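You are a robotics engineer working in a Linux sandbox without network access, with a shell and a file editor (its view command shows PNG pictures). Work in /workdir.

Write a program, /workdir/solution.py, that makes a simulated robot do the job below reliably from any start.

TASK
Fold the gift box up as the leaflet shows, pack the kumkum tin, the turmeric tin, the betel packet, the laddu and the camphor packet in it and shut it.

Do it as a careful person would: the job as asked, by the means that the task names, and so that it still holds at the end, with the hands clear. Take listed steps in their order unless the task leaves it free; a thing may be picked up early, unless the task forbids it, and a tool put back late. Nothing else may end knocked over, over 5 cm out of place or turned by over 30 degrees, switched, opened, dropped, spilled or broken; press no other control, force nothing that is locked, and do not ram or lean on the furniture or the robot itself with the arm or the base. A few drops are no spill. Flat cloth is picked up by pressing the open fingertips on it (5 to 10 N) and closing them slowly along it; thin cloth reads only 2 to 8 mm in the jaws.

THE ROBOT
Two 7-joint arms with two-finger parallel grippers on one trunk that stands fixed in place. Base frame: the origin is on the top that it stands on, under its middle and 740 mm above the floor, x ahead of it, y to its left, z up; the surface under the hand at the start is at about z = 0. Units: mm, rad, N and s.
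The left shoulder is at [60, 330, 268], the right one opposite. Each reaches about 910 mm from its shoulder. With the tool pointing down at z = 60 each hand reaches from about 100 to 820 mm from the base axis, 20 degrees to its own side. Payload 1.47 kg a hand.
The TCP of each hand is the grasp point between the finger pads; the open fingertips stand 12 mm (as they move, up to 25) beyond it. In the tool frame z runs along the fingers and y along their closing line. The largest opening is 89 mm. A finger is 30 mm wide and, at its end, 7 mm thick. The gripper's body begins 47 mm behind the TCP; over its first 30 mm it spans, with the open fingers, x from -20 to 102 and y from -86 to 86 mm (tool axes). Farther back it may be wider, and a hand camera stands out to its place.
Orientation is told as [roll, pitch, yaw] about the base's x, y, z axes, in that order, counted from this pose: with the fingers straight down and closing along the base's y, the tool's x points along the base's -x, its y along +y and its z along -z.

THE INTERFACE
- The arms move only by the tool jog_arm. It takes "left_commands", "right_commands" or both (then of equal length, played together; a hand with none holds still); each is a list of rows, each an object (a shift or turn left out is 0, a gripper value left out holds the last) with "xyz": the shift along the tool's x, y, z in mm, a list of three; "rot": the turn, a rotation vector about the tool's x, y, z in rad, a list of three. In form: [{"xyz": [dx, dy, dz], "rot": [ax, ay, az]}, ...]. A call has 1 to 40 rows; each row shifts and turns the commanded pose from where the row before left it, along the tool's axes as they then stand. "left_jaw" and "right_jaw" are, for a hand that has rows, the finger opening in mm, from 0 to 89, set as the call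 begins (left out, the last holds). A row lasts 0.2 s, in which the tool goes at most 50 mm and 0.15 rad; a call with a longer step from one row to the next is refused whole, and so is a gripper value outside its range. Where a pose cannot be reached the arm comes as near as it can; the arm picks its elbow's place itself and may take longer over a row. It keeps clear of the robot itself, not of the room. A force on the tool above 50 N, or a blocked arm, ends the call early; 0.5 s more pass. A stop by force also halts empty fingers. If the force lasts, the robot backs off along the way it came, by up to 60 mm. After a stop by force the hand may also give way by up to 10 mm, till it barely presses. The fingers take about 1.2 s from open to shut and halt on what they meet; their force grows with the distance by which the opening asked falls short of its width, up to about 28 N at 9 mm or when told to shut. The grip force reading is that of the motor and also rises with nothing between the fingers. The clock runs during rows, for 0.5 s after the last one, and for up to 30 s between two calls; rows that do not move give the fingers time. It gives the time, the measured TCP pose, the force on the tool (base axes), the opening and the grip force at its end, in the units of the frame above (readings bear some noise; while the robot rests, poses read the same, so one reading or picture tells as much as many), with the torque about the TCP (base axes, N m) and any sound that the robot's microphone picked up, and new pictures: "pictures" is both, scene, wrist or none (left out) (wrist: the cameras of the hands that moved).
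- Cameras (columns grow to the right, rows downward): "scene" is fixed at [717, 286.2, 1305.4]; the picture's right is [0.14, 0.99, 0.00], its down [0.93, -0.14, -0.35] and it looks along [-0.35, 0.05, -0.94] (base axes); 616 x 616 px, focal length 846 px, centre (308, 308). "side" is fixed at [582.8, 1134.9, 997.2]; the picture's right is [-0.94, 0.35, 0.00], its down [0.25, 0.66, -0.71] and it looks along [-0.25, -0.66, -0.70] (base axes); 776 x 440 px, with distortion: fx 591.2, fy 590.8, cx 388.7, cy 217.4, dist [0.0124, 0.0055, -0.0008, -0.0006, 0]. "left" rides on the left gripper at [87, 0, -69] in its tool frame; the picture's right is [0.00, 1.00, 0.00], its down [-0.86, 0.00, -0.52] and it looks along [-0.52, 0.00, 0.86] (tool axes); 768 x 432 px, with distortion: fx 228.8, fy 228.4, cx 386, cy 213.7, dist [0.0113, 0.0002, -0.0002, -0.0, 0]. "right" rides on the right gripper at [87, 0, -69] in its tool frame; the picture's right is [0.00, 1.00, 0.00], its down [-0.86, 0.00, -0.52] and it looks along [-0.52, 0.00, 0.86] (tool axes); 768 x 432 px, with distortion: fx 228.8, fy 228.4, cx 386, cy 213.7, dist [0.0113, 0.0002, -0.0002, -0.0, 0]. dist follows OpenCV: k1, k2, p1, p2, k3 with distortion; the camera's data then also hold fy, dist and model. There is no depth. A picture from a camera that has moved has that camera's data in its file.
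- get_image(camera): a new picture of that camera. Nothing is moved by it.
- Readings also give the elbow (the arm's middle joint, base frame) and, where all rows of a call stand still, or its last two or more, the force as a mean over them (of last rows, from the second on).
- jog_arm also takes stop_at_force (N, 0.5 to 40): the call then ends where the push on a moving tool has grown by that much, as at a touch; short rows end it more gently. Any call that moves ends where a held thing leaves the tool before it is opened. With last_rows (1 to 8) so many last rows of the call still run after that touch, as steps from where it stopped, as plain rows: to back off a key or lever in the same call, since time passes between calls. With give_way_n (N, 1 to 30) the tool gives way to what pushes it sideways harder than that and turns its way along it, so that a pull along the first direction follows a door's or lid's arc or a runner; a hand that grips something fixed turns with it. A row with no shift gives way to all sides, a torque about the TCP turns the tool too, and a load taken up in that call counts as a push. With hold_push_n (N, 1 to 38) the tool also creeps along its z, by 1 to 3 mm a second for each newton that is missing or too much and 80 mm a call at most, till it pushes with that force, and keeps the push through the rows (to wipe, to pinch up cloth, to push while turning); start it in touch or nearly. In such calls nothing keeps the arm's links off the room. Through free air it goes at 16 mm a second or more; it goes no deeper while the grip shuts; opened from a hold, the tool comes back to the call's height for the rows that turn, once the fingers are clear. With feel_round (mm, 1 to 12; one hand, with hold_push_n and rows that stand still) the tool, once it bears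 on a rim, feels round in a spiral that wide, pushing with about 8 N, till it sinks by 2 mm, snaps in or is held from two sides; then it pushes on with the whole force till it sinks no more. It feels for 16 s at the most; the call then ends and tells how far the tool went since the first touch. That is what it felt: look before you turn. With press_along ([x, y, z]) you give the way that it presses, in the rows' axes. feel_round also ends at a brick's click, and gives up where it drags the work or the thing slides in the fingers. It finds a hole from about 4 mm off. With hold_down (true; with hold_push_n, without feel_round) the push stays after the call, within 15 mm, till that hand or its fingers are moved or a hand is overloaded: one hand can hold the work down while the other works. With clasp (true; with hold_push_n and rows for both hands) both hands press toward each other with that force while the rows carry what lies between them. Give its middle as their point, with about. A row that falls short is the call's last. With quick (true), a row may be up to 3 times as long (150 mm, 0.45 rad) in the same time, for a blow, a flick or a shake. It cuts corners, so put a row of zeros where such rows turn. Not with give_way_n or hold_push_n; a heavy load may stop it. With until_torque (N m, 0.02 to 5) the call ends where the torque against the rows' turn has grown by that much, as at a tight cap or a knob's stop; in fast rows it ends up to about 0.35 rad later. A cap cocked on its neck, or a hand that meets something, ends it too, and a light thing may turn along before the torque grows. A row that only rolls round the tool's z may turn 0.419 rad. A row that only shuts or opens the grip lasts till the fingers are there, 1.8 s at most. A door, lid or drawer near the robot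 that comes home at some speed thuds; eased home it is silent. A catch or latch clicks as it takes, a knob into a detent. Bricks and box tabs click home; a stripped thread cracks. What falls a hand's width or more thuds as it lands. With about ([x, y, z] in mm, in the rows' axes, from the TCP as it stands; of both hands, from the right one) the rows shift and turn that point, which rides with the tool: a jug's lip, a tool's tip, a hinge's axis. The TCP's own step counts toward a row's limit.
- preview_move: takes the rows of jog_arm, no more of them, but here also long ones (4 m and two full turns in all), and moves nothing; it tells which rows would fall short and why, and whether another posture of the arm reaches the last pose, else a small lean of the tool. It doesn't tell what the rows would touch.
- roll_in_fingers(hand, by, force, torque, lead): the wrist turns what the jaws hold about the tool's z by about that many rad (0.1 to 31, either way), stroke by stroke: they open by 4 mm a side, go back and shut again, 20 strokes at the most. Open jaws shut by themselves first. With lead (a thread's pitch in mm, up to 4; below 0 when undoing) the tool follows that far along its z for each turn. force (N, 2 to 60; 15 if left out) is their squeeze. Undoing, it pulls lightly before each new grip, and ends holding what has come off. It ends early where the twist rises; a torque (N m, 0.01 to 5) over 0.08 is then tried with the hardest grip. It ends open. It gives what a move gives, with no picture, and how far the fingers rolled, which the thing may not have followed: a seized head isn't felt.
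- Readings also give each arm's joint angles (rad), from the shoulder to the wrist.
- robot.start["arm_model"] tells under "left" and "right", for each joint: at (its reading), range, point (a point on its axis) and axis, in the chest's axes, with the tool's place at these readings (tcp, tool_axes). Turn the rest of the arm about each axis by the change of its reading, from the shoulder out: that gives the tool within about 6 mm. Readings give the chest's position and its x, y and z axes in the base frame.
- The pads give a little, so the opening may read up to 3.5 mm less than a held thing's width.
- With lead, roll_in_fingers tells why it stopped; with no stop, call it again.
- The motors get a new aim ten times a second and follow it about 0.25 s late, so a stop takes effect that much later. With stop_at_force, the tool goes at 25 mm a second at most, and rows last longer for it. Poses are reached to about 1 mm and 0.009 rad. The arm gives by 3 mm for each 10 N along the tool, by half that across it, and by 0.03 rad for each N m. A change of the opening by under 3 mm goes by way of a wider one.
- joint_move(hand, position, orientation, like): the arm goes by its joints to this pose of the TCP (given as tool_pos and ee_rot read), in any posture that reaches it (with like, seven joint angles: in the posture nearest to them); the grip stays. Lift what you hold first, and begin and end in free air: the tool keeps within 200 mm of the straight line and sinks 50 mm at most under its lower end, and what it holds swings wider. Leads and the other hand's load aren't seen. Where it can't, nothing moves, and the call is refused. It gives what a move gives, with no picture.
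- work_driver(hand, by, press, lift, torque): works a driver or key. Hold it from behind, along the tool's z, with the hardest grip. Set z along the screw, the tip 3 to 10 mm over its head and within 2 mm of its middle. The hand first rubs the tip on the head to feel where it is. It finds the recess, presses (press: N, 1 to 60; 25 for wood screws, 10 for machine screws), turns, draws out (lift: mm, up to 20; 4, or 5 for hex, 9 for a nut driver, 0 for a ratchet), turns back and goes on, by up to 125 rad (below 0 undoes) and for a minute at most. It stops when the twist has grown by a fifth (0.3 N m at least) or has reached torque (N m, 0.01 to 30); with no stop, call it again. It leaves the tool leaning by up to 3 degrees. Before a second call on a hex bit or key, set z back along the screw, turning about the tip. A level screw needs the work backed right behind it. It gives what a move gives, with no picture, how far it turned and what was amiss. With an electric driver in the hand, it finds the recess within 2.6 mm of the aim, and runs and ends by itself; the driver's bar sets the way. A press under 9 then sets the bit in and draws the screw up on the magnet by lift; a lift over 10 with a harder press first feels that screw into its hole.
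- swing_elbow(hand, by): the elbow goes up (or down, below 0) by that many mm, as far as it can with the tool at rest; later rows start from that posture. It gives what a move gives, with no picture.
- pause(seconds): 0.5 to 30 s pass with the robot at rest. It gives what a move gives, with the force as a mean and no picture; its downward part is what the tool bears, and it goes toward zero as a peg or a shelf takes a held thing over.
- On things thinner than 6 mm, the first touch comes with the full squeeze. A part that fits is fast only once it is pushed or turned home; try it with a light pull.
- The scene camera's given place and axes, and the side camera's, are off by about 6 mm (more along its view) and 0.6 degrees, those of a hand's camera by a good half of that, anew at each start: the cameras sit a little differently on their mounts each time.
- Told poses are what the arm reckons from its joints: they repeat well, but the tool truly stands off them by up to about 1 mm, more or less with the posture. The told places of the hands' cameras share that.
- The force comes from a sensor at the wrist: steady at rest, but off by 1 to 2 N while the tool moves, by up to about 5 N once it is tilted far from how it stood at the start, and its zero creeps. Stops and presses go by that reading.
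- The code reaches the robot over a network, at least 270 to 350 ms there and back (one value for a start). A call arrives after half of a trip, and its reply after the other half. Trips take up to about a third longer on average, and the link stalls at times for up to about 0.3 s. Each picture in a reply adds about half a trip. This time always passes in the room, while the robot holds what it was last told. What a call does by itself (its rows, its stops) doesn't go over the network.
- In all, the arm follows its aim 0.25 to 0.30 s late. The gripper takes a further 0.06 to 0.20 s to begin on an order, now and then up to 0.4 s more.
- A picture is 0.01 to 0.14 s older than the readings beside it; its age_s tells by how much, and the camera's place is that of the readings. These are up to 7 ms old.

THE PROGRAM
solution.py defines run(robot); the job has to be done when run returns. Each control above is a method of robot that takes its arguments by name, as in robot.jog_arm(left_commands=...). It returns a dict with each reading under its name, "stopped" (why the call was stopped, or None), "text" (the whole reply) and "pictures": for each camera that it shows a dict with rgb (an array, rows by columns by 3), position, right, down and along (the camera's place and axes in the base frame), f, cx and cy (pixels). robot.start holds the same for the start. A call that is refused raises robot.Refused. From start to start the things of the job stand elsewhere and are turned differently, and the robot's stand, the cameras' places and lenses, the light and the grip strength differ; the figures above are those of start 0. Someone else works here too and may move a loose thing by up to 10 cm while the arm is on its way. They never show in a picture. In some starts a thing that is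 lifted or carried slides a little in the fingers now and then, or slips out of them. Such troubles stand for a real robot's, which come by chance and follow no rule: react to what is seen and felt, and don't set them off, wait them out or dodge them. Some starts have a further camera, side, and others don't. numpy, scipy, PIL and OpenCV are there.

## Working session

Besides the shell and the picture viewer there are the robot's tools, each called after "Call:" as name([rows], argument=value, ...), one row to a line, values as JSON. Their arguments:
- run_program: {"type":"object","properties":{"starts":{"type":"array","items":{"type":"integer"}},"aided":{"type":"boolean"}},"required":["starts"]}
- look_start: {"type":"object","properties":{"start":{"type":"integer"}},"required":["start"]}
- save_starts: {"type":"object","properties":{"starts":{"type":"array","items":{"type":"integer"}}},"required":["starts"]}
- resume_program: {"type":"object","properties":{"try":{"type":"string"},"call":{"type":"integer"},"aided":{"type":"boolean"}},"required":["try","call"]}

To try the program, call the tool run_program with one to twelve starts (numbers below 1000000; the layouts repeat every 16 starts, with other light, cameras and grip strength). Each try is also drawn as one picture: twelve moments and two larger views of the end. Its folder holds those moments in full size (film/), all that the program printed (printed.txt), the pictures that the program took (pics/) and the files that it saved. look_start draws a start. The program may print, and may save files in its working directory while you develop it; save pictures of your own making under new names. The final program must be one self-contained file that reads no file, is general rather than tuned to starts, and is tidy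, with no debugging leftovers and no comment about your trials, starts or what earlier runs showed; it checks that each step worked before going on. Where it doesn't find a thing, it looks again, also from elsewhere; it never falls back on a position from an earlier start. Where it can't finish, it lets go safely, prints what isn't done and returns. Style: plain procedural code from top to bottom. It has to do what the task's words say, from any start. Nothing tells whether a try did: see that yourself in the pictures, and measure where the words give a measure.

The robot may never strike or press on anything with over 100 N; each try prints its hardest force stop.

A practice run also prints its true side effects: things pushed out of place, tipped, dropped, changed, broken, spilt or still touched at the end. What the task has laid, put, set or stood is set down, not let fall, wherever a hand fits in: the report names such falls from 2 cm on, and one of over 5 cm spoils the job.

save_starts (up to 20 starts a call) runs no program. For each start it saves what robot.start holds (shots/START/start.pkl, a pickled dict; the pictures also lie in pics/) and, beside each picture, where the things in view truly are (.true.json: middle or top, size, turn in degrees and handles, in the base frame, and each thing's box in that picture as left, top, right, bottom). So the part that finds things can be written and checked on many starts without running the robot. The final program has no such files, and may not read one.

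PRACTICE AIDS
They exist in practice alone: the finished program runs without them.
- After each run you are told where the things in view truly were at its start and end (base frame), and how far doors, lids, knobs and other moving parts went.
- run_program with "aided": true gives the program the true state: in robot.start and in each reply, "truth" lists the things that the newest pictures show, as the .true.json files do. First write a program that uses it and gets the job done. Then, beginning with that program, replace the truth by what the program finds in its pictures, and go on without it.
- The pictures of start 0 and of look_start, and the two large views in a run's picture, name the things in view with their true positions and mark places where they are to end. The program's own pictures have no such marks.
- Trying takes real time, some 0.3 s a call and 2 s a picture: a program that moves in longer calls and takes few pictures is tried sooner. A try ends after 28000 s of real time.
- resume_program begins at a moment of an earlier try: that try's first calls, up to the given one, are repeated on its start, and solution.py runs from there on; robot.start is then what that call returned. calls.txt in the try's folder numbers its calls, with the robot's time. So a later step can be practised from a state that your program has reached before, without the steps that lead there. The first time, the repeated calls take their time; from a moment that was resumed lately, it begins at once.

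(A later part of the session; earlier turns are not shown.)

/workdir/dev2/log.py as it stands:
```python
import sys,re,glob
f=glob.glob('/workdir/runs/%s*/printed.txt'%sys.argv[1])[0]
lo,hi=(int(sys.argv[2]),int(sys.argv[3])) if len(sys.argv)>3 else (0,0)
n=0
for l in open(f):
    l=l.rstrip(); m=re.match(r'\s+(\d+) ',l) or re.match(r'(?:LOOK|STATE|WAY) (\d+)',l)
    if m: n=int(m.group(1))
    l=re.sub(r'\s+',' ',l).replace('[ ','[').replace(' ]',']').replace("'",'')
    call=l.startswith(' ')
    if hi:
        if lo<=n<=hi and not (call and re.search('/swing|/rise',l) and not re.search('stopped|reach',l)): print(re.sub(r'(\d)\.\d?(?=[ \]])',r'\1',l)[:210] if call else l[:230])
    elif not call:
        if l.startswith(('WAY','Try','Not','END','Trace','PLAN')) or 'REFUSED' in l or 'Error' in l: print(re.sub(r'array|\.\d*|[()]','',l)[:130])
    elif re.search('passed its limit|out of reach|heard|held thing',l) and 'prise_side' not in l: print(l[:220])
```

Call:
run_program(starts=[9,6,0], aided=true)

```text
start 9: the program ran to its end; ended at 927 s after 467 calls; force stops 0; side effects: none; picture: runs/094_start9/film.png
truly, at the start (base frame, mm): gift box middle [259.0, -12.0, 2.0], turned 70.0 degrees; kumkum tin middle [186.0, -224.0, 19.0], turned -106.0 degrees; gift box inside top [257.0, -11.0, 3.0], turned 70.0 degrees; turmeric tin middle [186.0, -307.0, 19.0], turned -102.0 degrees; betel packet middle [342.0, -236.0, 19.0], turned -94.0 degrees; laddu middle [262.0, -272.0, 24.0], turned -98.0 degrees; camphor packet middle [337.0, -323.0, 19.0], turned -90.0 degrees; gift box inner wall middle [397.0, -62.0, 2.0], turned to -0.0 degrees (shut 90.0, open 0.0); gift box wall top middle [370.0, -52.0, 2.0], turned to -0.0 degrees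 (shut 90.0, open 0.0); gift box front wall middle [343.0, -43.0, 2.0], turned to -0.0 degrees (shut 90.0, open 0.0); gift box right front ear middle [387.0, 77.0, 2.0], turned to -0.0 degrees (shut 90.0, open 0.0); gift box left front ear middle [300.0, -162.0, 2.0], turned to -0.0 degrees (shut 90.0, open 0.0); gift box right side middle [302.0, 108.0, 2.0], turned to 0.0 degrees (shut 90.0, open 0.0); gift box left side middle [215.0, -131.0, 2.0], turned to 0.0 degrees (shut 90.0, open 0.0); purple felt board middle [262.0, -272.0, 5.0], turned -96.0 degrees; gift box back wall middle [174.0, 19.0, 2.0], turned to -0.0 degrees (shut 90.0, open 0.0)
truly, at the end (base frame, mm): gift box middle [280.0, -9.0, 2.0], turned -12.0 degrees; kumkum tin middle [187.0, -226.0, 19.0], turned -106.0 degrees; gift box inside top [280.0, -8.0, 3.0], turned -12.0 degrees; turmeric tin middle [186.0, -309.0, 19.0], turned -102.0 degrees; betel packet middle [342.0, -240.0, 19.0], turned -94.0 degrees; laddu middle [262.0, -275.0, 24.0], turned -98.0 degrees; camphor packet middle [336.0, -327.0, 19.0], turned -90.0 degrees; gift box lid middle [281.0, -3.0, 53.0], turned to 91.5 degrees (shut 90.0, open 0.0); gift box wall top middle [267.0, -69.0, 54.0], turned to 72.3 degrees (shut 90.0, open 0.0); gift box back wall middle [294.0, 54.0, 27.0], turned to 88.5 degrees (shut 90.0, open 0.0); gift box lid flap middle [268.0, -61.0, 31.0], turned to 88.4 degrees (shut 90.0, open 0.0); gift box left back ear middle [221.0, 66.0, 27.0], turned to 89.5 degrees (shut 90.0, open 0.0); gift box inner wall middle [267.0, -65.0, 30.0], turned to 106.5 degrees (shut 90.0, open 0.0); gift box right back ear middle [364.0, 34.0, 27.0], turned to 89.5 degrees (shut 90.0, open 0.0); gift box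 front wall middle [266.0, -72.0, 27.0], turned to 89.7 degrees (shut 90.0, open 0.0); gift box left lid wing middle [185.0, 15.0, 34.0], turned to 89.1 degrees (shut 90.0, open 0.0)
truly, parts that move: gift box inner wall turns from 90 (shut) to 0 (open) degrees: -0 at the start, -0 to 120.9 on the way, 106.5 at the end; gift box wall top turns from 90 (shut) to 0 (open) degrees: -0 at the start, -0 to 81.1 on the way, 72.3 at the end; gift box front wall turns from 90 (shut) to 0 (open) degrees: -0 at the start, -0 to 92.3 on the way, 89.7 at the end; gift box right front ear turns from 90 (shut) to 0 (open) degrees: -0 at the start, -16.7 to 149.2 on the way, 89.6 at the end; gift box left front ear turns from 90 (shut) to 0 (open) degrees: -0 at the start, -16.9 to 148.3 on the way, 89.6 at the end; gift box right side turns from 90 (shut) to 0 (open) degrees: 0 at the start, 0 to 144.1 on the way, 88.6 at the end; gift box left side turns from 90 (shut) to 0 (open) degrees: 0 at the start, 0 to 144.2 on the way, 88.6 at the end; gift box back wall turns from 90 (shut) to 0 (open) degrees: -0 at the start, -1.9 to 90.5 on the way, 88.5 at the end
 27.7 
  441 874s r prepare/move_box tip [  4.6 -29.7  20.1] F [ 0.5 -0.2 -0.8] w 9.1 g 28.2 
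  442 876s r move_box/let_go tip [  0.2 -60.1  20.7] F [ 0.5 -0.6 -0.7] w 36.5 g 0.1 
  443 878s r let_go/rise tip [ -0.2 -60.6 210.5] F [ 0.5 -0.2 -1. ] w 36.5 g 0.1 
LOOK 445 ['s', 'r'] [277.   -8.  -12.5] err [-2.6 -2.6 -0.5] share 0.96 hits 310 cpu 0.2 fr=91/90 to=90/72 in=90/106 ba=36 li=5 fl=57/59 s+=90/89 w+=97 e++=87/85 e+-=88/90 s-=94/89 w-=98 e-+=90/85 e--=88/90
  446 881s r travel/swing tip [  79.8 -246.1  306. ] F [ 0.3  0.3 -0.7] w 36.5 g 0.0 
  447 887s l travel/swing tip [  0.1 218.5 211.3] F [ 0.4  0.4 -0.2] w 30.0 g 0.1 
LOOK 449 ['s', 'l'] [277.2  -6.8 -12.5] err [-2.5 -1.4 -0.5] share 0.97 hits 353 cpu 0.3 fr=88/90 to=86/72 in=90/106 ba=34/38 li=6/0 fl=61/59 s+=91/89 w+=94/93 e++=87/85 e+-=87/90 s-=94/89 w-=97/89 e-+=90/85 e--=87
WAY 449 room 41 {'hand': 'left', 'dislike': 0}
  450 890s l travel/rise tip [  0.1 217.3 211.6] F [0.3 0.3 0. ] w 0.0 g 23.0 
  451 891s l travel/swing tip [  0.1 227.7 207.3] F [ 0.5  0.2 -0.1] w 0.0 g 23.0 
  452 892s l do_steps/shut_lid tip [ -0.5 227.5  76.4] F [ 0.2  0.3 -0.1] w 0.0 g 22.6 
  453 894s r travel/rise tip [  79.6 -247.3  305.9] F [ 0.3 -0.  -0.6] w 0.0 g 20.7 
  454 900s r travel/swing tip [  0.1 -87.8 207.7] F [ 0.7 -0.4 -0.5] w 0.0 g 20.4 
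  455 903s r do_steps/shut_lid tip [  0.3 -79.3  34.6] F [ 0.5 -0.1 -1. ] w 0.0 g 20.8 
  456 905s l do_steps/shut_lid tip [  0.3 130.1 134.8] F [ 0.2  0.8 -0.5] w 0.0 g 22.8 
  457 907s l do_steps/shut_lid tip [  0.4  75.8 106.5] F [0.5 1.  0.1] w 0.0 g 21.8 
  458 909s l do_steps/shut_lid tip [ 0.6 54.5 96.8] F [1.  3.1 2.4] w 0.0 g 22.3 
  459 912s l do_steps/shut_lid tip [ 0.4 31.9 73.4] F [-0.3  1.4  2.3] w 0.0 g 21.9 
  460 913s r do_steps/shut_lid tip [   0.7 -106.8   79.6] F [ 0.4 -0.2 -0.5] w 0.0 g 20.6 
  461 918s r do_steps/shut_lid tip [ -0.1 -65.   56.7] F [ 0.2 -2.5 -0.1] w 0.0 g 21.8 
  462 920s l do_steps/shut_lid tip [ 0.9 29.2 67.8] F [0.  6.5 6.2] w 0.0 g 21.8 
  463 921s r do_steps/shut_lid tip [  -0.1 -104.8  139.7] F [ 0.6  0.1 -0.8] w 0.0 g 21.0 
  464 925s l do_steps/shut_lid tip [ 0.4 26.2 55.9] F [-0.4  0.7  3.2] w 0.0 g 21.6 
  465 926s l shut_lid/rise tip [ -0.1  29.7 115.1] F [-0.1  0.1  0.2] w 0.0 g 22.4 
LOOK 467 ['s', 'r'] [276.5  -8.9 -12.6] err [-3.5 -0.7 -0.6] share 0.85 hits 241 cpu 0.4 fr=87/90 to=86/72 in=90/106 ba=88/88 li=92/92 fl=90/88 s+=89/89 w+=94/92 e++=84/90 e+-=85/90 s-=96/89 w-=97/89 e-+=90/90 e--=88/90
END 467 926s

start 6: the program ran to its end; ended at 889 s after 465 calls; force stops 0; side effects: none; picture: runs/094_start6/film.png
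truly, at the start (base frame, mm): gift box middle [587.0, 462.0, 2.0], turned -127.0 degrees; kumkum tin middle [439.0, 122.0, 19.0], turned 19.0 degrees; gift box inside top [588.0, 461.0, 3.0], turned -127.0 degrees; turmeric tin middle [507.0, 169.0, 19.0], turned 23.0 degrees; betel packet middle [360.0, 256.0, 19.0], turned 31.0 degrees; laddu middle [435.0, 211.0, 24.0], turned 27.0 degrees; camphor packet middle [434.0, 302.0, 19.0], turned 35.0 degrees; gift box right front ear middle [439.0, 415.0, 2.0], turned to -0.0 degrees (shut 90.0, open 0.0); gift box inner wall middle [470.0, 551.0, 2.0], turned to -0.0 degrees (shut 90.0, open 0.0); gift box wall top middle [492.0, 534.0, 2.0], turned to -0.0 degrees (shut 90.0, open 0.0); gift box front wall middle [515.0, 516.0, 2.0], turned to -0.0 degrees (shut 90.0, open 0.0); gift box right side middle [510.0, 361.0, 2.0], turned to 0.0 degrees (shut 90.0, open 0.0); gift box left front ear middle [592.0, 618.0, 2.0], turned to -0.0 degrees (shut 90.0, open 0.0); gift box leaflet middle [459.0, 803.0, 133.0], turned 36.0 degrees; purple felt board middle [435.0, 211.0, 5.0], turned 29.0 degrees; gift box right back ear middle [582.0, 307.0, 2.0], turned to 0.0 degrees (shut 90.0, open 0.0)
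truly, at the end (base frame, mm): gift box middle [258.0, 4.0, 2.0], turned -127.0 degrees; kumkum tin middle [439.0, 122.0, 19.0], turned 19.0 degrees; gift box inside top [259.0, 3.0, 3.0], turned -127.0 degrees; turmeric tin middle [507.0, 169.0, 19.0], turned 23.0 degrees; betel packet middle [360.0, 256.0, 19.0], turned 31.0 degrees; laddu middle [435.0, 211.0, 24.0], turned 27.0 degrees; camphor packet middle [434.0, 302.0, 19.0], turned 35.0 degrees; gift box lid middle [262.0, 1.0, 52.0], turned to 91.0 degrees (shut 90.0, open 0.0); gift box wall top middle [209.0, 40.0, 54.0], turned to 72.2 degrees (shut 90.0, open 0.0); gift box back wall middle [309.0, -34.0, 27.0], turned to 89.3 degrees (shut 90.0, open 0.0); gift box inner wall middle [212.0, 38.0, 30.0], turned to 106.6 degrees (shut 90.0, open 0.0); gift box front wall middle [206.0, 42.0, 27.0], turned to 89.7 degrees (shut 90.0, open 0.0); gift box lid flap middle [215.0, 36.0, 31.0], turned to 89.1 degrees (shut 90.0, open 0.0); gift box right back ear middle [263.0, -91.0, 27.0], turned to 89.6 degrees (shut 90.0, open 0.0); gift box left back ear middle [350.0, 27.0, 27.0], turned to 89.6 degrees (shut 90.0, open 0.0); gift box right lid wing middle [203.0, -75.0, 33.0], turned to 92.2 degrees (shut 90.0, open 0.0)
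truly, parts that move: gift box right front ear turns from 90 (shut) to 0 (open) degrees: -0 at the start, -15.2 to 149 on the way, 89.6 at the end; gift box inner wall turns from 90 (shut) to 0 (open) degrees: -0 at the start, -0 to 121.2 on the way, 106.6 at the end; gift box wall top turns from 90 (shut) to 0 (open) degrees: -0 at the start, -0 to 80.7 on the way, 72.2 at the end; gift box front wall turns from 90 (shut) to 0 (open) degrees: -0 at the start, -0 to 92.6 on the way, 89.7 at the end; gift box right side turns from 90 (shut) to 0 (open) degrees: 0 at the start, 0 to 143.6 on the way, 88.6 at the end; gift box left front ear turns from 90 (shut) to 0 (open) degrees: -0 at the start, -11.9 to 148.7 on the way, 89.6 at the end; gift box right back ear turns from 90 (shut) to 0 (open) degrees: 0 at the start, -15.4 to 150.2 on the way, 89.6 at the end; gift box left side turns from 90 (shut) to 0 (open) degrees: 0 at the start, 0 to 142.1 on the way, 88.6 at the end
6  0. ] w 9.4 g 28.1 
  439 840s r prepare/move_box tip [40.1 -1.  19.6] F [-1.4 -0.   0.1] w 9.4 g 27.8 
  440 842s r move_box/let_go tip [  0.1 -60.6  20.1] F [-1.2  0.6 -0.1] w 36.3 g 0.0 
  441 843s r let_go/rise tip [  0.5 -59.8 211.6] F [-1.2  0.7  0.1] w 36.3 g 0.1 
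LOOK 443 ['s', 'r'] [ 257.     1.  -127.2] err [ 3.  -4.  -0.2] share 0.89 hits 340 cpu 0.4 fr=92/90 to=90/72 in=90/107 ba=31 li=9 fl=48 s+=94/89 w+=95 e++=88/85 e+-=88/90 s-=56/89 w-=98 e-+=83/85 e--=95/90
  444 847s r travel/swing tip [ -0.1 217.2 206.1] F [-0.   1.5  0. ] w 36.3 g 0.1 
LOOK 446 ['s', 'r'] [ 260.6    2.2 -127. ] err [-0.2 -1.8 -0. ] share 0.90 hits 268 cpu 0.3 fr=91 to=90 in=90 ba=34/39 li=7/0 fl=46/59 s+=92/89 w+=94/92 e++=87/85 e+-=86 s-=58/89 w-=97/92 e-+=83/85 e--=94
WAY 446 room 35 {'hand': 'right', 'dislike': 0}
  447 851s r travel/rise tip [  4.1 216.3 209.5] F [-0.4  1.7  0. ] w 0.0 g 20.5 
  448 852s r travel/swing tip [ -0.3 227.6 209.6] F [0.  1.8 0. ] w 0.0 g 20.7 
  449 854s r do_steps/shut_lid tip [ -0.4 227.5  77.6] F [0.1 1.7 0.1] w 0.0 g 21.1 
  450 855s l travel/rise tip [-290.6 -158.1  305.6] F [ 0.1 -0.2  0. ] w 0.0 g 20.4 
  451 859s l travel/swing tip [-131.1   23.9  252.8] F [0. 0. 0.] w 0.0 g 20.5 
  452 862s l travel/swing tip [  0.6 -88.  209.7] F [0.  0.  0.3] w 0.0 g 20.6 
  453 865s l do_steps/shut_lid tip [  0.1 -80.   34.4] F [ 0.1 -0.3 -0.2] w 0.0 g 20.5 
  454 867s r do_steps/shut_lid tip [  0.4 130.7 134.8] F [0.1 2.4 0. ] w 0.0 g 21.6 
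  455 869s r do_steps/shut_lid tip [  0.4  76.  106.1] F [-0.2  3.2 -0.2] w 0.0 g 22.1 
  456 870s r do_steps/shut_lid tip [-0.9 55.  97.5] F [-0.4  4.3  2.5] w 0.0 g 21.5 
  457 873s r do_steps/shut_lid tip [-0.4 32.9 73.5] F [-1.   1.7  2.8] w 0.0 g 21.5 
  458 875s l do_steps/shut_lid tip [  -0.5 -108.1   80.2] F [ 0.2 -0.5  0. ] w 0.0 g 21.2 
  459 879s l do_steps/shut_lid tip [  0.  -65.8  56.5] F [-0.1 -2.3  0. ] w 0.0 g 22.0 
  460 881s r do_steps/shut_lid tip [-0.3 30.5 67.7] F [-0.8  3.9  4.8] w 0.0 g 21.6 
  461 882s l do_steps/shut_lid tip [  -0.3 -105.3  139.8] F [ 0.4 -0.1  0. ] w 0.0 g 20.5 
  462 886s r do_steps/shut_lid tip [-0.3 26.7 56.2] F [-2.3  1.2  3.4] w 0.0 g 22.4 
  463 888s r shut_lid/rise tip [  0.1  31.  128.7] F [-2.3  0.  -0.2] w 0.0 g 20.6 
LOOK 465 ['s', 'l'] [ 256.3    2.3 -126.8] err [ 2.4 -0.3  0.2] share 0.96 hits 247 cpu 0.4 fr=89/90 to=89/72 in=90/107 ba=87/89 li=92/91 fl=90/89 s+=95/89 w+=94/92 e++=86/90 e+-=85/90 s-=57/89 w-=97/92 e-+=80/90 e--=92/90
END 465 888s

start 0: the program ran to its end; ended at 586 s after 303 calls; force stops 2, the hardest at 56 N; side effects: gift box right side is still touched; picture: runs/094_start0/film.png
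truly, at the start (base frame, mm): gift box middle [175.0, 240.0, 2.0], turned -132.0 degrees; kumkum tin middle [404.0, 382.0, 19.0], turned -67.0 degrees; gift box inside top [177.0, 239.0, 3.0], turned -132.0 degrees; turmeric tin middle [456.0, 318.0, 19.0], turned -63.0 degrees; betel packet middle [533.0, 470.0, 19.0], turned -55.0 degrees; laddu middle [493.0, 392.0, 24.0], turned -59.0 degrees; camphor packet middle [584.0, 399.0, 19.0], turned -51.0 degrees; gift box leaflet middle [451.0, -33.0, 133.0], turned -132.0 degrees; gift box lid flap middle [365.0, 71.0, 2.0], turned to 0.0 degrees (shut 90.0, open 0.0); gift box lid middle [305.0, 124.0, 2.0], turned to -0.0 degrees (shut 90.0, open 0.0); gift box left lid wing middle [385.0, 209.0, 2.0], turned to 0.0 degrees (shut 90.0, open 0.0); gift box right lid wing middle [230.0, 36.0, 2.0], turned to 0.0 degrees (shut 90.0, open 0.0); gift box back wall middle [242.0, 180.0, 2.0], turned to -0.0 degrees (shut 90.0, open 0.0); purple felt board middle [493.0, 392.0, 5.0], turned -57.0 degrees; gift box left back ear middle [327.0, 275.0, 2.0], turned to 0.0 degrees (shut 90.0, open 0.0); gift box left side middle [260.0, 335.0, 2.0], turned to 0.0 degrees (shut 90.0, open 0.0)
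truly, at the end (base frame, mm): gift box middle [437.0, 499.0, 113.0], turned -94.0 degrees; kumkum tin middle [404.0, 382.0, 19.0], turned -67.0 degrees; gift box inside top [438.0, 501.0, 113.0], turned -94.0 degrees; turmeric tin middle [456.0, 318.0, 19.0], turned -63.0 degrees; betel packet middle [533.0, 470.0, 19.0], turned -55.0 degrees; laddu middle [493.0, 392.0, 24.0], turned -59.0 degrees; camphor packet middle [584.0, 399.0, 19.0], turned -51.0 degrees; gift box right side middle [428.0, 485.0, 236.0], turned to 27.4 degrees (shut 90.0, open 0.0); gift box right back ear middle [461.0, 547.0, 235.0], turned to 82.8 degrees (shut 90.0, open 0.0); gift box right front ear middle [363.0, 467.0, 219.0], turned to 84.1 degrees (shut 90.0, open 0.0); gift box back wall middle [506.0, 556.0, 124.0], turned to 0.6 degrees (shut 90.0, open 0.0); gift box front wall middle [364.0, 451.0, 103.0], turned to 23.6 degrees (shut 90.0, open 0.0); gift box wall top middle [336.0, 443.0, 101.0], turned to 1.0 degrees (shut 90.0, open 0.0); gift box right lid wing middle [573.0, 587.0, 248.0], turned to 0.5 degrees (shut 90.0, open 0.0); gift box inner wall middle [309.0, 436.0, 100.0], turned to 0.9 degrees (shut 90.0, open 0.0); gift box left back ear middle [467.0, 575.0, 48.0], turned to 85.1 degrees (shut 90.0, open 0.0)
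truly, parts that move: gift box lid flap turns from 90 (shut) to 0 (open) degrees: 0 at the start, 0 to 0 on the way, 0 at the end; gift box lid turns from 90 (shut) to 0 (open) degrees: -0 at the start, -9.4 to 0.2 on the way, -9.4 at the end; gift box left lid wing turns from 90 (shut) to 0 (open) degrees: 0 at the start, 0 to 0.8 on the way, 0.8 at the end; gift box right lid wing turns from 90 (shut) to 0 (open) degrees: 0 at the start, 0 to 0.6 on the way, 0.5 at the end; gift box back wall turns from 90 (shut) to 0 (open) degrees: -0 at the start, -12 to 8.2 on the way, 0.6 at the end; gift box left back ear turns from 90 (shut) to 0 (open) degrees: 0 at the start, -12.6 to 151.7 on the way, 85.1 at the end; gift box left side turns from 90 (shut) to 0 (open) degrees: 0 at the start, 0 to 142.2 on the way, 82.7 at the end; gift box left front ear turns from 90 (shut) to 0 (open) degrees: -0 at the start, -12.4 to 148.1 on the way, 83.6 at the end
81 534s l let_go/rise tip [-101.1  -38.3  113.1] F [ 0.1 -0.6 -0.4] w 40.0 g 0.1 
LOOK 283 ['s', 'l'] [360.3 563.3 -51.9] err [ 2.3 -1.4  0.1] share 0.89 hits 181 cpu 0.4 fr=21/22 s+=88 e++=85/83 e+-=88/84 s-=85/83 e-+=88/86 e--=87/84
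STATE 283 534s fold_front
PLAN lift 0 room -60 cpu 0.7 ('left', 'side', -1, 1, 3, array([360.3, 563.3, -51.9]), array([390.3, 578.3, -51.9]))
PLAN lift 260 room 26 cpu 2.6 ('left', 'side', 1, 1, 29, array([360.3, 563.3, -51.9]), array([255.3, 203.3,  60.6]))
  284 540s l travel/swing tip [102.2  -0.5 114.1] F [-0.2 -1.  -0.2] w 40.0 g 0.1 
LOOK 286 ['s', 'l'] [360.5 563.6 -52.1] err [ 2.2 -1.1 -0.1] share 0.92 hits 152 cpu 0.3 fr=21/22 s+=87/82 e++=85/83 e+-=88/84 s-=87 e-+=88 e--=87/84
  287 543s l move_box/pinch_side tip [105.    0.1  75.1] F [-0.3 -0.8 -0.3] w 42.0 g 0.0 
  288 544s l move_box/pinch_side tip [105.2   0.4  17.9] F [ 0.1 -0.8 -0.1] w 42.0 g 0.1 
  289 546s l pinch_side/pinch tip [101.9   0.1  18.5] F [-0.6 -1.4  2.2] w 2.9 g 24.7 
  290 555s l prepare/move_box tip [ 180.1 -210.2  276.9] F [ 0.2 -0.4 -0.7] w 2.9 g 25.0 
  291 558s l prepare/move_box tip [ 193.3 -194.8  188.7] F [-0.8  0.8  5.1] w 7.5 g 28.3 stopped in row 7 (left hand): the force on the tool passed i
  292 566s l prepare/move_box tip [101.9  16.6 192.1] F [-1.  -1.4  3.5] w 4.0 g 26.0 stopped in row 39 (left hand): the force on the tool passed 
Trying again, as the left hand stopped short: stopped in row 39 (left hand): the force on the tool passed its limit at 50 N (the readings are from after the stop); the commanded pose is now the measured one.
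  293 569s l free_hands/let_go tip [101.7  16.4 191.9] F [ 0.1 -0.6 -0.4] w 28.9 g 0.2 
  294 570s l let_go/rise tip [101.7  16.4 191.9] F [ 0.3 -0.6 -0.3] w 28.9 g 0.1 
  295 572s r free_hands/let_go tip [ 565.3 -459.3  308. ] F [-0.5 -0.3  0.4] w 54.9 g 0.0 
  296 573s r let_go/rise tip [ 565.3 -459.3  308. ] F [-0.4 -0.2  0.3] w 54.9 g 0.0 
LOOK 299 ['s', 'l', 'r'] [237.3 554.6 243.1] err [ -41.5 -203.1  -22.9] share 0.36 hits 48 cpu 4.9 fr=-0/24 li=0/-9 s+=86/27 e++=85/83 e+-=88/84 s-=88 e-+=88/85 e--=87
Not done: the box cannot be made out.
  300 581s l free_hands/let_go tip [101.7  16.3 194.7] F [-0.3 -0.8 -0.4] w 54.0 g 0.1 
  301 582s l let_go/rise tip [101.7  16.3 194.7] F [-0.3 -0.7 -0.3] w 54.0 g 0.1 
  302 584s r free_hands/let_go tip [ 565.3 -459.3  314.4] F [-0.5 -0.3  0.3] w 80.0 g 0.1 
  303 585s r let_go/rise tip [ 565.3 -459.3  314.4] F [-0.3 -0.3  0.4] w 80.0 g 0.3 
END 303 585s
```

```bash
cd /workdir; for s in 9 6 0; do echo == $s; python3 dev2/log.py 094_start$s; done
```

```text
== 9
WAY 17 room 88 {hand: left, dislike: 0, s: 1, y: 0, facing: -1}
WAY 66 room 66 {hand: left, dislike: 0, s: 1, facing: -1}
WAY 86 room 12 {hand: left, dislike: 0, s: -1, y: 0, facing: -1}
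WAY 138 room 33 {hand: left, dislike: 0, s: -1, facing: -1}
WAY 157 room 117 {hand: left, dislike: 0, s: 1, t: -1, facing: -1}
WAY 170 room 50 {hand: left, dislike: 0, s: -1, t: -1, facing: 1}
WAY 191 room 24 {hand: right, dislike: 0, s: 1, t: 1, facing: -1}
PLAN lift 0 room 51 cpu 3 right, side, -1, -1, 6, [240, 8, 78], [315, 8, 63]
WAY 215 room 51 {hand: left, dislike: 0, s: -1, t: 1, facing: -1}
PLAN lift 0 room 36 cpu 2 right, side, 1, -1, 12, [318, -6, 57], [318, 53, -25]
WAY 240 room 35 {hand: right, dislike: 0, s: 1}
WAY 253 room 25 {hand: right, dislike: 0, s: 1}
Trying again, as the tabs did not click
WAY 324 room 18 {hand: right, dislike: 12, s: 1}
 345 676s l fold_front/click_front tip [-34.8 35. 33.] F [-0.6 0.1 0.] w 43.1 g 0.1 stopped in row 2 (left hand): the held thing left the tool;
 352 688s l click_front/press_down tip [-65.7 -59.5 54.2] F [-7.8 4. 21.] w 0.0 g 22.4 heard: click, click
PLAN lift 0 room 34 cpu 6 right, front, 0, -1, 5, [320, 30, -32], [275, -29, -25]
WAY 374 room 33 {hand: right, dislike: 0, s: -1}
WAY 389 room 25 {hand: left, dislike: 0, s: 1, sideways: npfloat640, npfloat640}
PLAN lift 0 room 42 cpu 1 right, front, 0, -1, 3, [276, -35, -26], [276, -5, -11]
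WAY 449 room 41 {hand: left, dislike: 0}
END 467 926s
== 6
WAY 10 room 39 {hand: left, dislike: 0, s: -1, y: 0, facing: 1}
Trying again, as a side sank back
WAY 69 room 55 {hand: left, dislike: 5, s: -1, y: -25, facing: 1}
WAY 84 room 76 {hand: left, dislike: 0, s: -1, facing: 1}
WAY 104 room 10 {hand: left, dislike: 0, s: 1, y: 0, facing: 1}
WAY 152 room 33 {hand: left, dislike: 0, s: 1, facing: 1}
WAY 172 room 50 {hand: left, dislike: 0, s: 1, t: 1, facing: 1}
WAY 184 room 121 {hand: left, dislike: 0, s: -1, t: -1, facing: 1}
WAY 197 room 35 {hand: left, dislike: 0, s: 1, t: -1, facing: -1}
WAY 209 room 29 {hand: left, dislike: 0, s: -1, t: 1, facing: -1}
WAY 221 room 45 {hand: left, dislike: 0, s: -1}
PLAN lift 0 room -60 cpu 2 left, side, -1, 1, 9, [590, 444, -128], [680, 414, -68]
PLAN lift 260 room 30 cpu 7 left, side, 1, 1, 36, [590, 444, -128], [290, -50, -150]
WAY 247 room 30 {hand: left, dislike: 0, s: -1}
Trying again, as the tabs did not click
WAY 318 room 9 {hand: left, dislike: 12, s: -1}
 336 632s l fold_front/squeeze_front tip [-59.8 -55.6 15.1] F [-0.6 -0.2 -1.] w 26.5 g 1.9 stopped in row 4 (left hand): the held thing left the tool;
 345 652s r click_front/press_down tip [64.7 -59.9 54.7] F [5.1 4.6 20.2] w 0.0 g 22.3 heard: click, click
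PLAN lift 0 room 28 cpu 7 right, front, 0, -1, 8, [293, -44, -148], [248, 60, -141]
WAY 373 room 27 {hand: right, dislike: 0, s: -1}
WAY 385 room 21 {hand: right, dislike: 0, s: -1, sideways: npfloat640, npfloat640}
PLAN lift 0 room 37 cpu 4 right, front, 0, -1, 5, [247, 61, -142], [262, 1, -127]
WAY 446 room 35 {hand: right, dislike: 0}
END 465 888s
== 0
PLAN lift 0 room -3 cpu 1 None
WAY 9 room -2 {hand: right, dislike: 5, s: -1, y: 25, facing: -1}
PLAN lift 0 room 40 cpu 1 right, side, -1, -1, 22, [172, 232, 229], [217, 172, 71]
WAY 73 room 35 {hand: right, dislike: 0, s: -1, facing: -1}
WAY 93 room 8 {hand: right, dislike: 0, s: 1, y: 0, facing: -1}
PLAN lift 0 room 32 cpu 0 right, side, -1, -1, 2, [224, 196, 70], [239, 196, 63]
WAY 158 room 28 {hand: right, dislike: 0, s: 1, facing: 1}
WAY 177 room 50 {hand: right, dislike: 0, s: 1, t: -1, facing: 1}
WAY 190 room 54 {hand: right, dislike: 0, s: -1, t: -1, facing: -1}
PLAN lift 0 room 34 cpu 1 right, side, -1, -1, 11, [215, 189, 65], [245, 99, 132]
WAY 223 room 34 {hand: left, dislike: 0, s: -1, t: 1, facing: -1}
PLAN lift 0 room 29 cpu 1 right, side, -1, -1, 14, [254, 93 , 128], [254, 183 , 45]
WAY 250 room 31 {hand: right, dislike: 0, s: 1, t: 1, facing: -1}
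PLAN lift 0 room 28 cpu 1 left, side, 1, 1, 31, [269, 176, 52], [359, 566, -52]
WAY 274 room 29 {hand: left, dislike: 0, s: -1}
PLAN lift 0 room -60 cpu 0 left, side, -1, 1, 3, [360, 563, -51], [390, 578, -51]
PLAN lift 260 room 26 cpu 2 left, side, 1, 1, 29, [360, 563, -51], [255, 203, 60]
Trying again, as the left hand stopped short: stopped in row 39 left hand: the force on the tool passed its limit at 50 N the read
Not done: the box cannot be made out
END 303 585s
```

View /workdir/runs/094_start0/film.png

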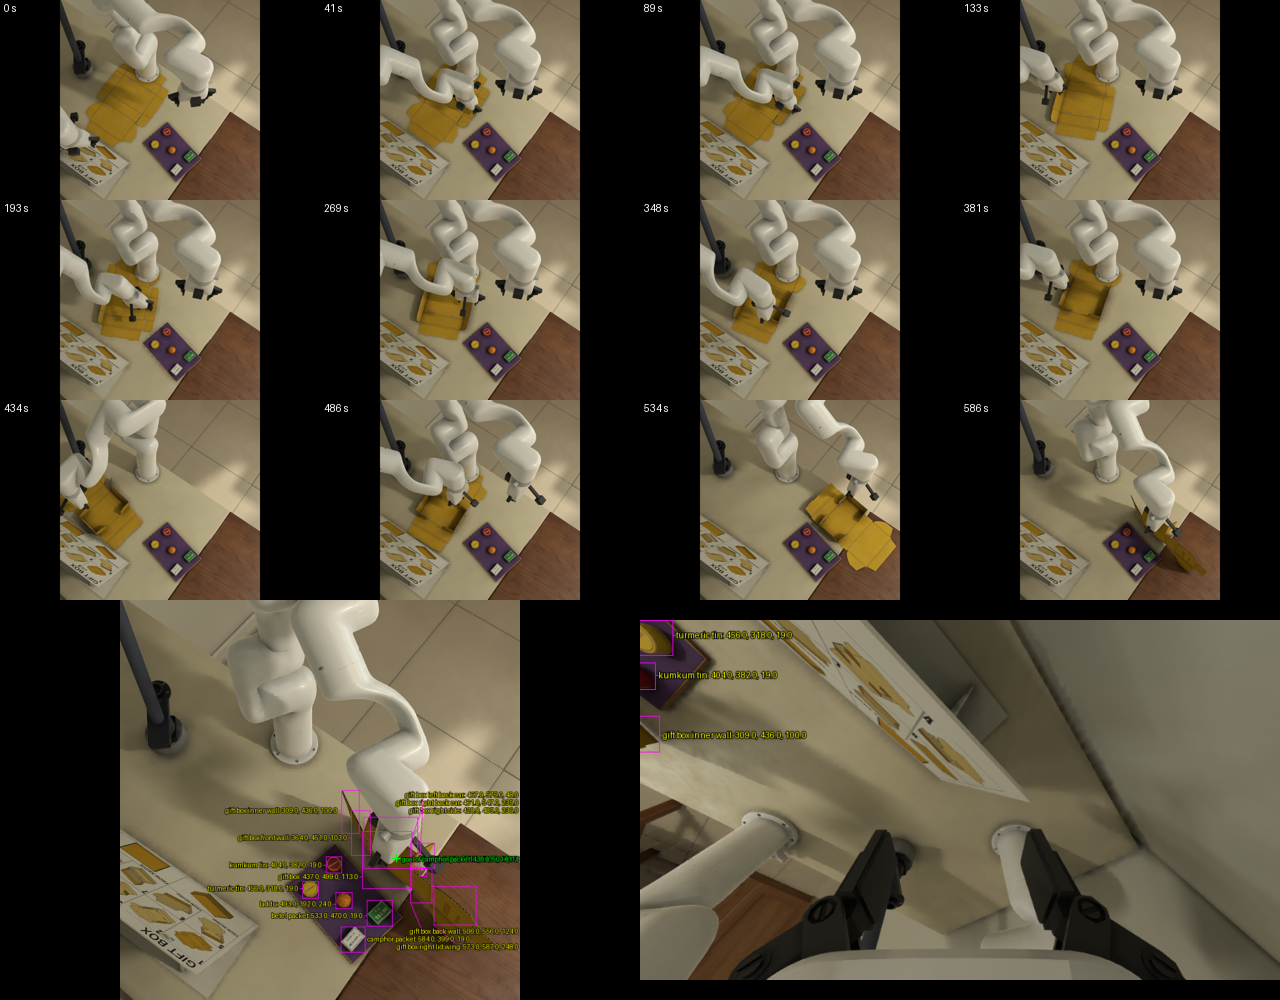

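```bash
cd /workdir; ls -l --time-style=+%T runs/094_start*/printed.txt runs/094_start*/film.png; python3 dev2/log.py 094_start9 258 356; echo; python3 dev2/log.py 094_start6 262 320
```

```text
-rw-r--r-- 1 agent agent 1100963 00:00:00 runs/094_start0/film.png
-rw-r--r-- 1 agent agent   27298 22:34:32 runs/094_start0/printed.txt
-rw-r--r-- 1 agent agent 1085828 00:00:00 runs/094_start6/film.png
-rw-r--r-- 1 agent agent   42627 22:43:14 runs/094_start6/printed.txt
-rw-r--r-- 1 agent agent 1044759 00:00:00 runs/094_start9/film.png
-rw-r--r-- 1 agent agent   42628 22:44:07 runs/094_start9/printed.txt
 258 517s l press_down/touch_down tip [-34 35 2] F [-0 -0 0] w 44 g 0 stopped in row 7 (left hand): the force on the tool changed
 259 518s l fold_front/press_down tip [-33 34 2] F [-3 2 14] w 45 g 3.3
 260 520s l fold_front/press_down tip [-33 34 2] F [-7 3 28] w 46 g 8.1
LOOK 262 [s, r] [322. 53.9 -25.4] err [1. 0.4 -0.4] share 0.95 hits 195 cpu 0.3 fr=18/16 s+=88/84 e++=86/84 e+-=87/79 s-=87/84 e-+=90/85 e--=85/82
 263 524s r fold_front/roll_front tip [60 -194 110] F [0 -0 -0] w 0 g 22.8
 264 526s r fold_front/roll_front tip [59 -194 12] F [0 -0 -0] w 0 g 22.2
 265 528s r fold_front/roll_front tip [60 -182 12] F [0 -0 -0] w 0 g 22 stopped in row 8 (right hand): the force on the tool changed
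 266 533s r fold_front/roll_front tip [59 -25 65] F [-0 -1 6] w 0 g 22.8
 267 537s r fold_front/roll_front tip [60 -39 20] F [1 2 1] w 0 g 22.9
 268 539s r fold_front/roll_front tip [60 -31 124] F [0 -0 -0] w 0 g 23.1
LOOK 270 [s, r] [315. 35.3 -31.6] err [0.3 -0.6 -0.6] share 0.86 hits 230 cpu 0.3 fr=60/85 to=56/46 in=30/47 s+=88/84 e++=86/84 e+-=87/85 s-=88/84 e-+=90/84 e--=85/84
 271 542s r fold_front/squeeze_front tip [59 -68 128] F [0 0 0] w 62 g 0.1
 272 544s r fold_front/squeeze_front tip [59 -68 28] F [0 -0 0] w 80 g 0.1
 273 546s r fold_front/squeeze_front tip [59 -26 40] F [1 -2 -0] w 80 g 1.5
 274 549s r fold_front/squeeze_front tip [60 -36 66] F [0 -1 -1] w 80 g 0.8
 275 551s r fold_front/squeeze_front tip [59 -41 62] F [0 -1 -1] w 62 g 1.1
 276 552s r fold_front/squeeze_front tip [59 -48 55] F [0 -1 -0] w 42 g 1.5
 277 556s r fold_front/squeeze_front tip [60 -57 27] F [-0 2 2] w 44 g 2.0
 278 558s r fold_front/squeeze_front tip [59 -55 24] F [-0 2 3] w 26 g 1.4
 279 560s r fold_front/squeeze_front tip [59 -53 10] F [0 0 4] w 26 g 0.2
 280 567s r fold_front/squeeze_front tip [59 -60 7] F [0 -2 0] w 9 g 27.9
 281 568s l fold_front/click_front tip [-40 50 90] F [-0 0 -0] w 43 g 0.0
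 282 570s l fold_front/click_front tip [-65 -59 81] F [-0 0 -0] w 0 g 17.3
 283 572s r fold_front/click_front tip [59 -60 7] F [0 -0 -0] w 12 g 3.9
 284 574s l click_front/press_down tip [-65 -59 63] F [0 0 0] w 0 g 17.7
 285 576s l press_down/touch_down tip [-65 -59 57] F [-0 0 0] w 0 g 22 stopped in row 7 (left hand): the force on the tool changed
 286 578s l click_front/press_down tip [-64 -60 56] F [-5 1 14] w 0 g 21.5
 287 579s l click_front/press_down tip [-65 -60 55] F [-7 3 20] w 0 g 21.9
 288 581s l click_front/press_down tip [-64 -60 55] F [-8 4 23] w 0 g 21.9
 289 583s r fold_front/click_front tip [59 -59 7] F [0 -0 -0] w 26 g 0.1
 293 590s r fold_front/click_front tip [54 -60 73] F [0 -0 -0] w 0 g 22.3
 294 591s r click_front/press_down tip [54 -59 61] F [0 0 0] w 0 g 22.4
 295 593s r press_down/touch_down tip [55 -58 60] F [0 -0 0] w 0 g 21 stopped in row 5 (right hand): the force on the tool changed
 296 594s r click_front/press_down tip [55 -56 58] F [0 0 6] w 0 g 22.5
 297 596s r click_front/press_down tip [54 -56 53] F [-1 -2 11] w 0 g 22.1
 298 597s r click_front/press_down tip [54 -55 53] F [-2 -6 23] w 0 g 22.1
 300 600s r fold_front/click_front tip [-0 -60 74] F [0 0 -0] w 0 g 22.4
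 301 602s r click_front/press_down tip [-0 -59 62] F [0 0 -0] w 0 g 22.6
 302 604s r press_down/touch_down tip [-0 -58 60] F [-0 0 0] w 0 g 22 stopped in row 5 (right hand): the force on the tool changed
 303 606s r click_front/press_down tip [-0 -57 56] F [-0 0 4] w 0 g 22.2
 304 607s r click_front/press_down tip [-0 -58 53] F [-1 -3 13] w 0 g 22.3
 305 609s r click_front/press_down tip [-0 -57 53] F [-0 -7 23] w 0 g 21.4
 307 612s r fold_front/click_front tip [-55 -61 74] F [0 -0 -0] w 0 g 22.7
 308 613s r click_front/press_down tip [-55 -60 61] F [0 -0 0] w 0 g 22.8
 309 615s r press_down/touch_down tip [-55 -59 60] F [0 -0 0] w 0 g 21 stopped in row 4 (right hand): the force on the tool changed
 310 617s r click_front/press_down tip [-54 -57 57] F [0 0 5] w 0 g 22.4
 311 618s r click_front/press_down tip [-54 -58 53] F [1 -3 14] w 0 g 21.6
 312 620s r click_front/press_down tip [-55 -57 53] F [0 -6 23] w 0 g 21.8
Trying again, as the tabs did not click.
 314 623s l free_hands/let_go tip [-121 124 305] F [0 0 -0] w 0 g 17.1
 316 625s r free_hands/let_go tip [-55 -59 112] F [-0 -0 -0] w 0 g 22.0
LOOK 320 [s, l, r] [316.8 32. -32.8] err [-0.5 -1.5 -0.8] share 0.95 hits 382 cpu 0.7 fr=49/50 to=55/40 in=59/71 s+=90/84 e++=87/84 e+-=90/85 s-=87/84 e-+=91/82 e--=90/84
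STATE 320 626s fold_front
LOOK 324 [s, r] [317.9 32.2 -32.8] err [0.3 -0.7 -0.8] share 0.96 hits 322 cpu 0.3 fr=50/50 to=49/40 in=61/71 s+=88/84 e++=87/84 e+-=90/85 s-=88/84 e-+=91/82 e--=90/84
WAY 324 room 18 {hand: right, dislike: 12, s: 1}
 329 641s l fold_front/press_down tip [-34 34 7] F [-0 0 0] w 44 g 0.1
 330 643s l press_down/touch_down tip [-34 34 2] F [-0 0 0] w 44 g 0 stopped in row 6 (left hand): the force on the tool changed
 331 645s l fold_front/press_down tip [-33 35 2] F [-3 1 14] w 45 g 3.5
 332 647s l fold_front/press_down tip [-33 34 2] F [-7 2 27] w 46 g 8.7
LOOK 334 [s, r] [318.3 32.2 -32.8] err [0.7 -0.5 -0.8] share 0.96 hits 275 cpu 0.2 fr=50/50 to=44/40 in=62/71 s+=88/84 e++=87/84 e+-=90/85 s-=88/84 e-+=91/82 e--=90/84
 335 650s r fold_front/squeeze_front tip [60 -68 130] F [0 0 -0] w 67 g 0.0
 336 652s r fold_front/squeeze_front tip [59 -68 29] F [0 0 -0] w 80 g 0.1
 337 654s r fold_front/squeeze_front tip [60 -26 41] F [0 -2 0] w 80 g 1.6
 338 657s r fold_front/squeeze_front tip [60 -36 67] F [0 -2 0] w 80 g 1.3
 339 659s r fold_front/squeeze_front tip [60 -42 62] F [-0 -2 -2] w 62 g 1.7
 340 660s r fold_front/squeeze_front tip [59 -49 56] F [1 -2 -2] w 44 g 1.6
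 341 664s r fold_front/squeeze_front tip [60 -58 25] F [0 2 -0] w 44 g 1.5
 342 666s r fold_front/squeeze_front tip [60 -55 23] F [1 1 1] w 26 g 0.9
 343 668s r fold_front/squeeze_front tip [59 -54 10] F [0 0 2] w 26 g 0.1
 344 675s r fold_front/squeeze_front tip [60 -60 7] F [-0 -3 1] w 9 g 28.0
 345 676s l fold_front/click_front tip [-34 35 33] F [-0 0 0] w 43 g 0 stopped in row 2 (left hand): the held thing left the tool;
 346 678s l fold_front/click_front tip [-35 34 79] F [-0 0 -0] w 42 g 0.0
 347 680s l fold_front/click_front tip [-66 -59 79] F [-0 0 -0] w 0 g 20.5
 348 682s r fold_front/click_front tip [60 -57 7] F [0 0 -0] w 10 g 2.7
 349 683s l click_front/press_down tip [-66 -59 60] F [-0 0 -0] w 0 g 20.3
 350 685s l press_down/touch_down tip [-66 -59 56] F [-0 0 0] w 0 g 21 stopped in row 6 (left hand): the force on the tool changed
 351 687s l click_front/press_down tip [-65 -59 55] F [-6 1 12] w 0 g 21.8
 352 688s l click_front/press_down tip [-65 -59 54] F [-7 4 21] w 0 g 22 heard: click, click
 353 690s l click_front/press_down tip [-65 -59 54] F [-8 4 23] w 0 g 21.5
 354 692s r fold_front/click_front tip [60 -57 7] F [0 0 -0] w 25 g 0.0

 262 506s l fold_front/roll_front tip [-59 -38 21] F [-0 2 1] w 0 g 22.9
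 263 508s l fold_front/roll_front tip [-59 -31 124] F [-0 0 0] w 0 g 22.5
LOOK 265 [s, l] [287.2 -45. -148.7] err [0.2 -1.2 0.3] share 0.94 hits 230 cpu 0.3 fr=47/50 to=49/51 in=33/53 s+=86/83 e++=88/85 e+-=86/85 s-=57/83 e-+=83/84 e--=83/84
 266 511s l fold_front/squeeze_front tip [-59 -68 125] F [0 0 0] w 42 g 0.1
 267 512s l fold_front/squeeze_front tip [-59 -68 29] F [-0 0 -0] w 79 g 0.1
 268 515s l fold_front/squeeze_front tip [-59 -26 39] F [-0 -2 0] w 80 g 1.7
 269 518s l fold_front/squeeze_front tip [-59 -35 67] F [-0 -1 0] w 80 g 0.7
 270 520s l fold_front/squeeze_front tip [-59 -41 62] F [-0 -1 -1] w 62 g 0.8
 271 521s l fold_front/squeeze_front tip [-59 -48 56] F [-0 -1 -0] w 44 g 0.7
 272 526s l fold_front/squeeze_front tip [-57 -56 27] F [0 2 2] w 45 g 1.9
 273 528s l fold_front/squeeze_front tip [-57 -55 23] F [1 2 1] w 26 g 1.1
 274 530s l fold_front/squeeze_front tip [-58 -54 10] F [0 0 4] w 26 g 0.9
 275 537s l fold_front/squeeze_front tip [-59 -59 7] F [0 0 0] w 9 g 28.0
 276 538s r fold_front/click_front tip [34 38 90] F [-0 -0 -0] w 43 g 0.0
 277 540s r fold_front/click_front tip [65 -59 79] F [-0 0 0] w 0 g 21.4
 278 542s l fold_front/click_front tip [-59 -60 7] F [0 -0 0] w 12 g 5.1
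 279 543s r click_front/press_down tip [65 -59 62] F [-1 0 0] w 0 g 21.1
 280 545s r press_down/touch_down tip [65 -58 57] F [-1 -0 0] w 0 g 21 stopped in row 6 (right hand): the force on the tool changed
 281 547s r click_front/press_down tip [65 -59 56] F [5 2 14] w 0 g 22.2
 282 548s r click_front/press_down tip [65 -59 56] F [7 4 21] w 0 g 21.5
 283 550s l fold_front/click_front tip [-59 -59 7] F [0 0 -0] w 25 g 0.2
 288 558s l fold_front/click_front tip [-54 -61 74] F [-0 -0 0] w 0 g 22.6
 289 559s l click_front/press_down tip [-54 -59 62] F [-0 -0 0] w 0 g 23.1
 290 560s l press_down/touch_down tip [-54 -58 61] F [0 -0 1] w 0 g 22 stopped in row 3 (left hand): the force on the tool changed
 291 562s l click_front/press_down tip [-55 -55 59] F [0 0 9] w 0 g 22.8
 292 564s l click_front/press_down tip [-54 -57 53] F [1 -4 16] w 0 g 21.9
 293 565s l click_front/press_down tip [-55 -56 53] F [2 -6 25] w 0 g 22.3
 295 568s l fold_front/click_front tip [-0 -62 74] F [-0 -0 0] w 0 g 22.8
 296 570s l click_front/press_down tip [0 -59 62] F [0 -0 0] w 0 g 22.7
 297 571s l press_down/touch_down tip [0 -59 61] F [0 -0 0] w 0 g 23 stopped in row 3 (left hand): the force on the tool changed
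 298 572s l click_front/press_down tip [0 -56 59] F [-0 0 9] w 0 g 23.2
 299 574s l click_front/press_down tip [0 -58 53] F [1 -3 12] w 0 g 21.9
 300 576s l click_front/press_down tip [0 -57 53] F [1 -7 26] w 0 g 21.9
 302 579s l fold_front/click_front tip [55 -61 74] F [-0 -0 0] w 0 g 22.4
 303 580s l click_front/press_down tip [54 -59 62] F [0 0 0] w 0 g 22.5
 304 581s l press_down/touch_down tip [54 -58 61] F [-0 -0 0] w 0 g 22 stopped in row 3 (left hand): the force on the tool changed
 305 583s l click_front/press_down tip [55 -56 59] F [0 0 8] w 0 g 23.0
 306 584s l click_front/press_down tip [54 -57 54] F [1 -0 11] w 0 g 21.9
 307 586s l click_front/press_down tip [55 -56 53] F [1 -6 26] w 0 g 22.4
Trying again, as the tabs did not click.
 309 588s l free_hands/let_go tip [55 -60 126] F [0 -0 -0] w 0 g 22.6
 311 591s r free_hands/let_go tip [25 218 305] F [-1 0 -0] w 0 g 20.2
LOOK 315 [s, l, r] [288.5 -44. -148.9] err [0.9 0.6 0.1] share 0.97 hits 390 cpu 0.7 fr=47/50 to=45/38 in=61/71 s+=86/83 e++=89/84 e+-=90/85 s-=56/83 e-+=83/84 e--=90/85
STATE 315 592s fold_front
LOOK 318 [s, l] [288. -45.2 -148.7] err [2. 1.3 0.3] share 0.95 hits 227 cpu 0.4 fr=48/50 to=45/38 in=63/71 s+=86/83 e++=89 e+-=90/85 s-=55/83 e-+=83/84 e--=90/85
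WAY 318 room 9 {hand: left, dislike: 12, s: -1}
```

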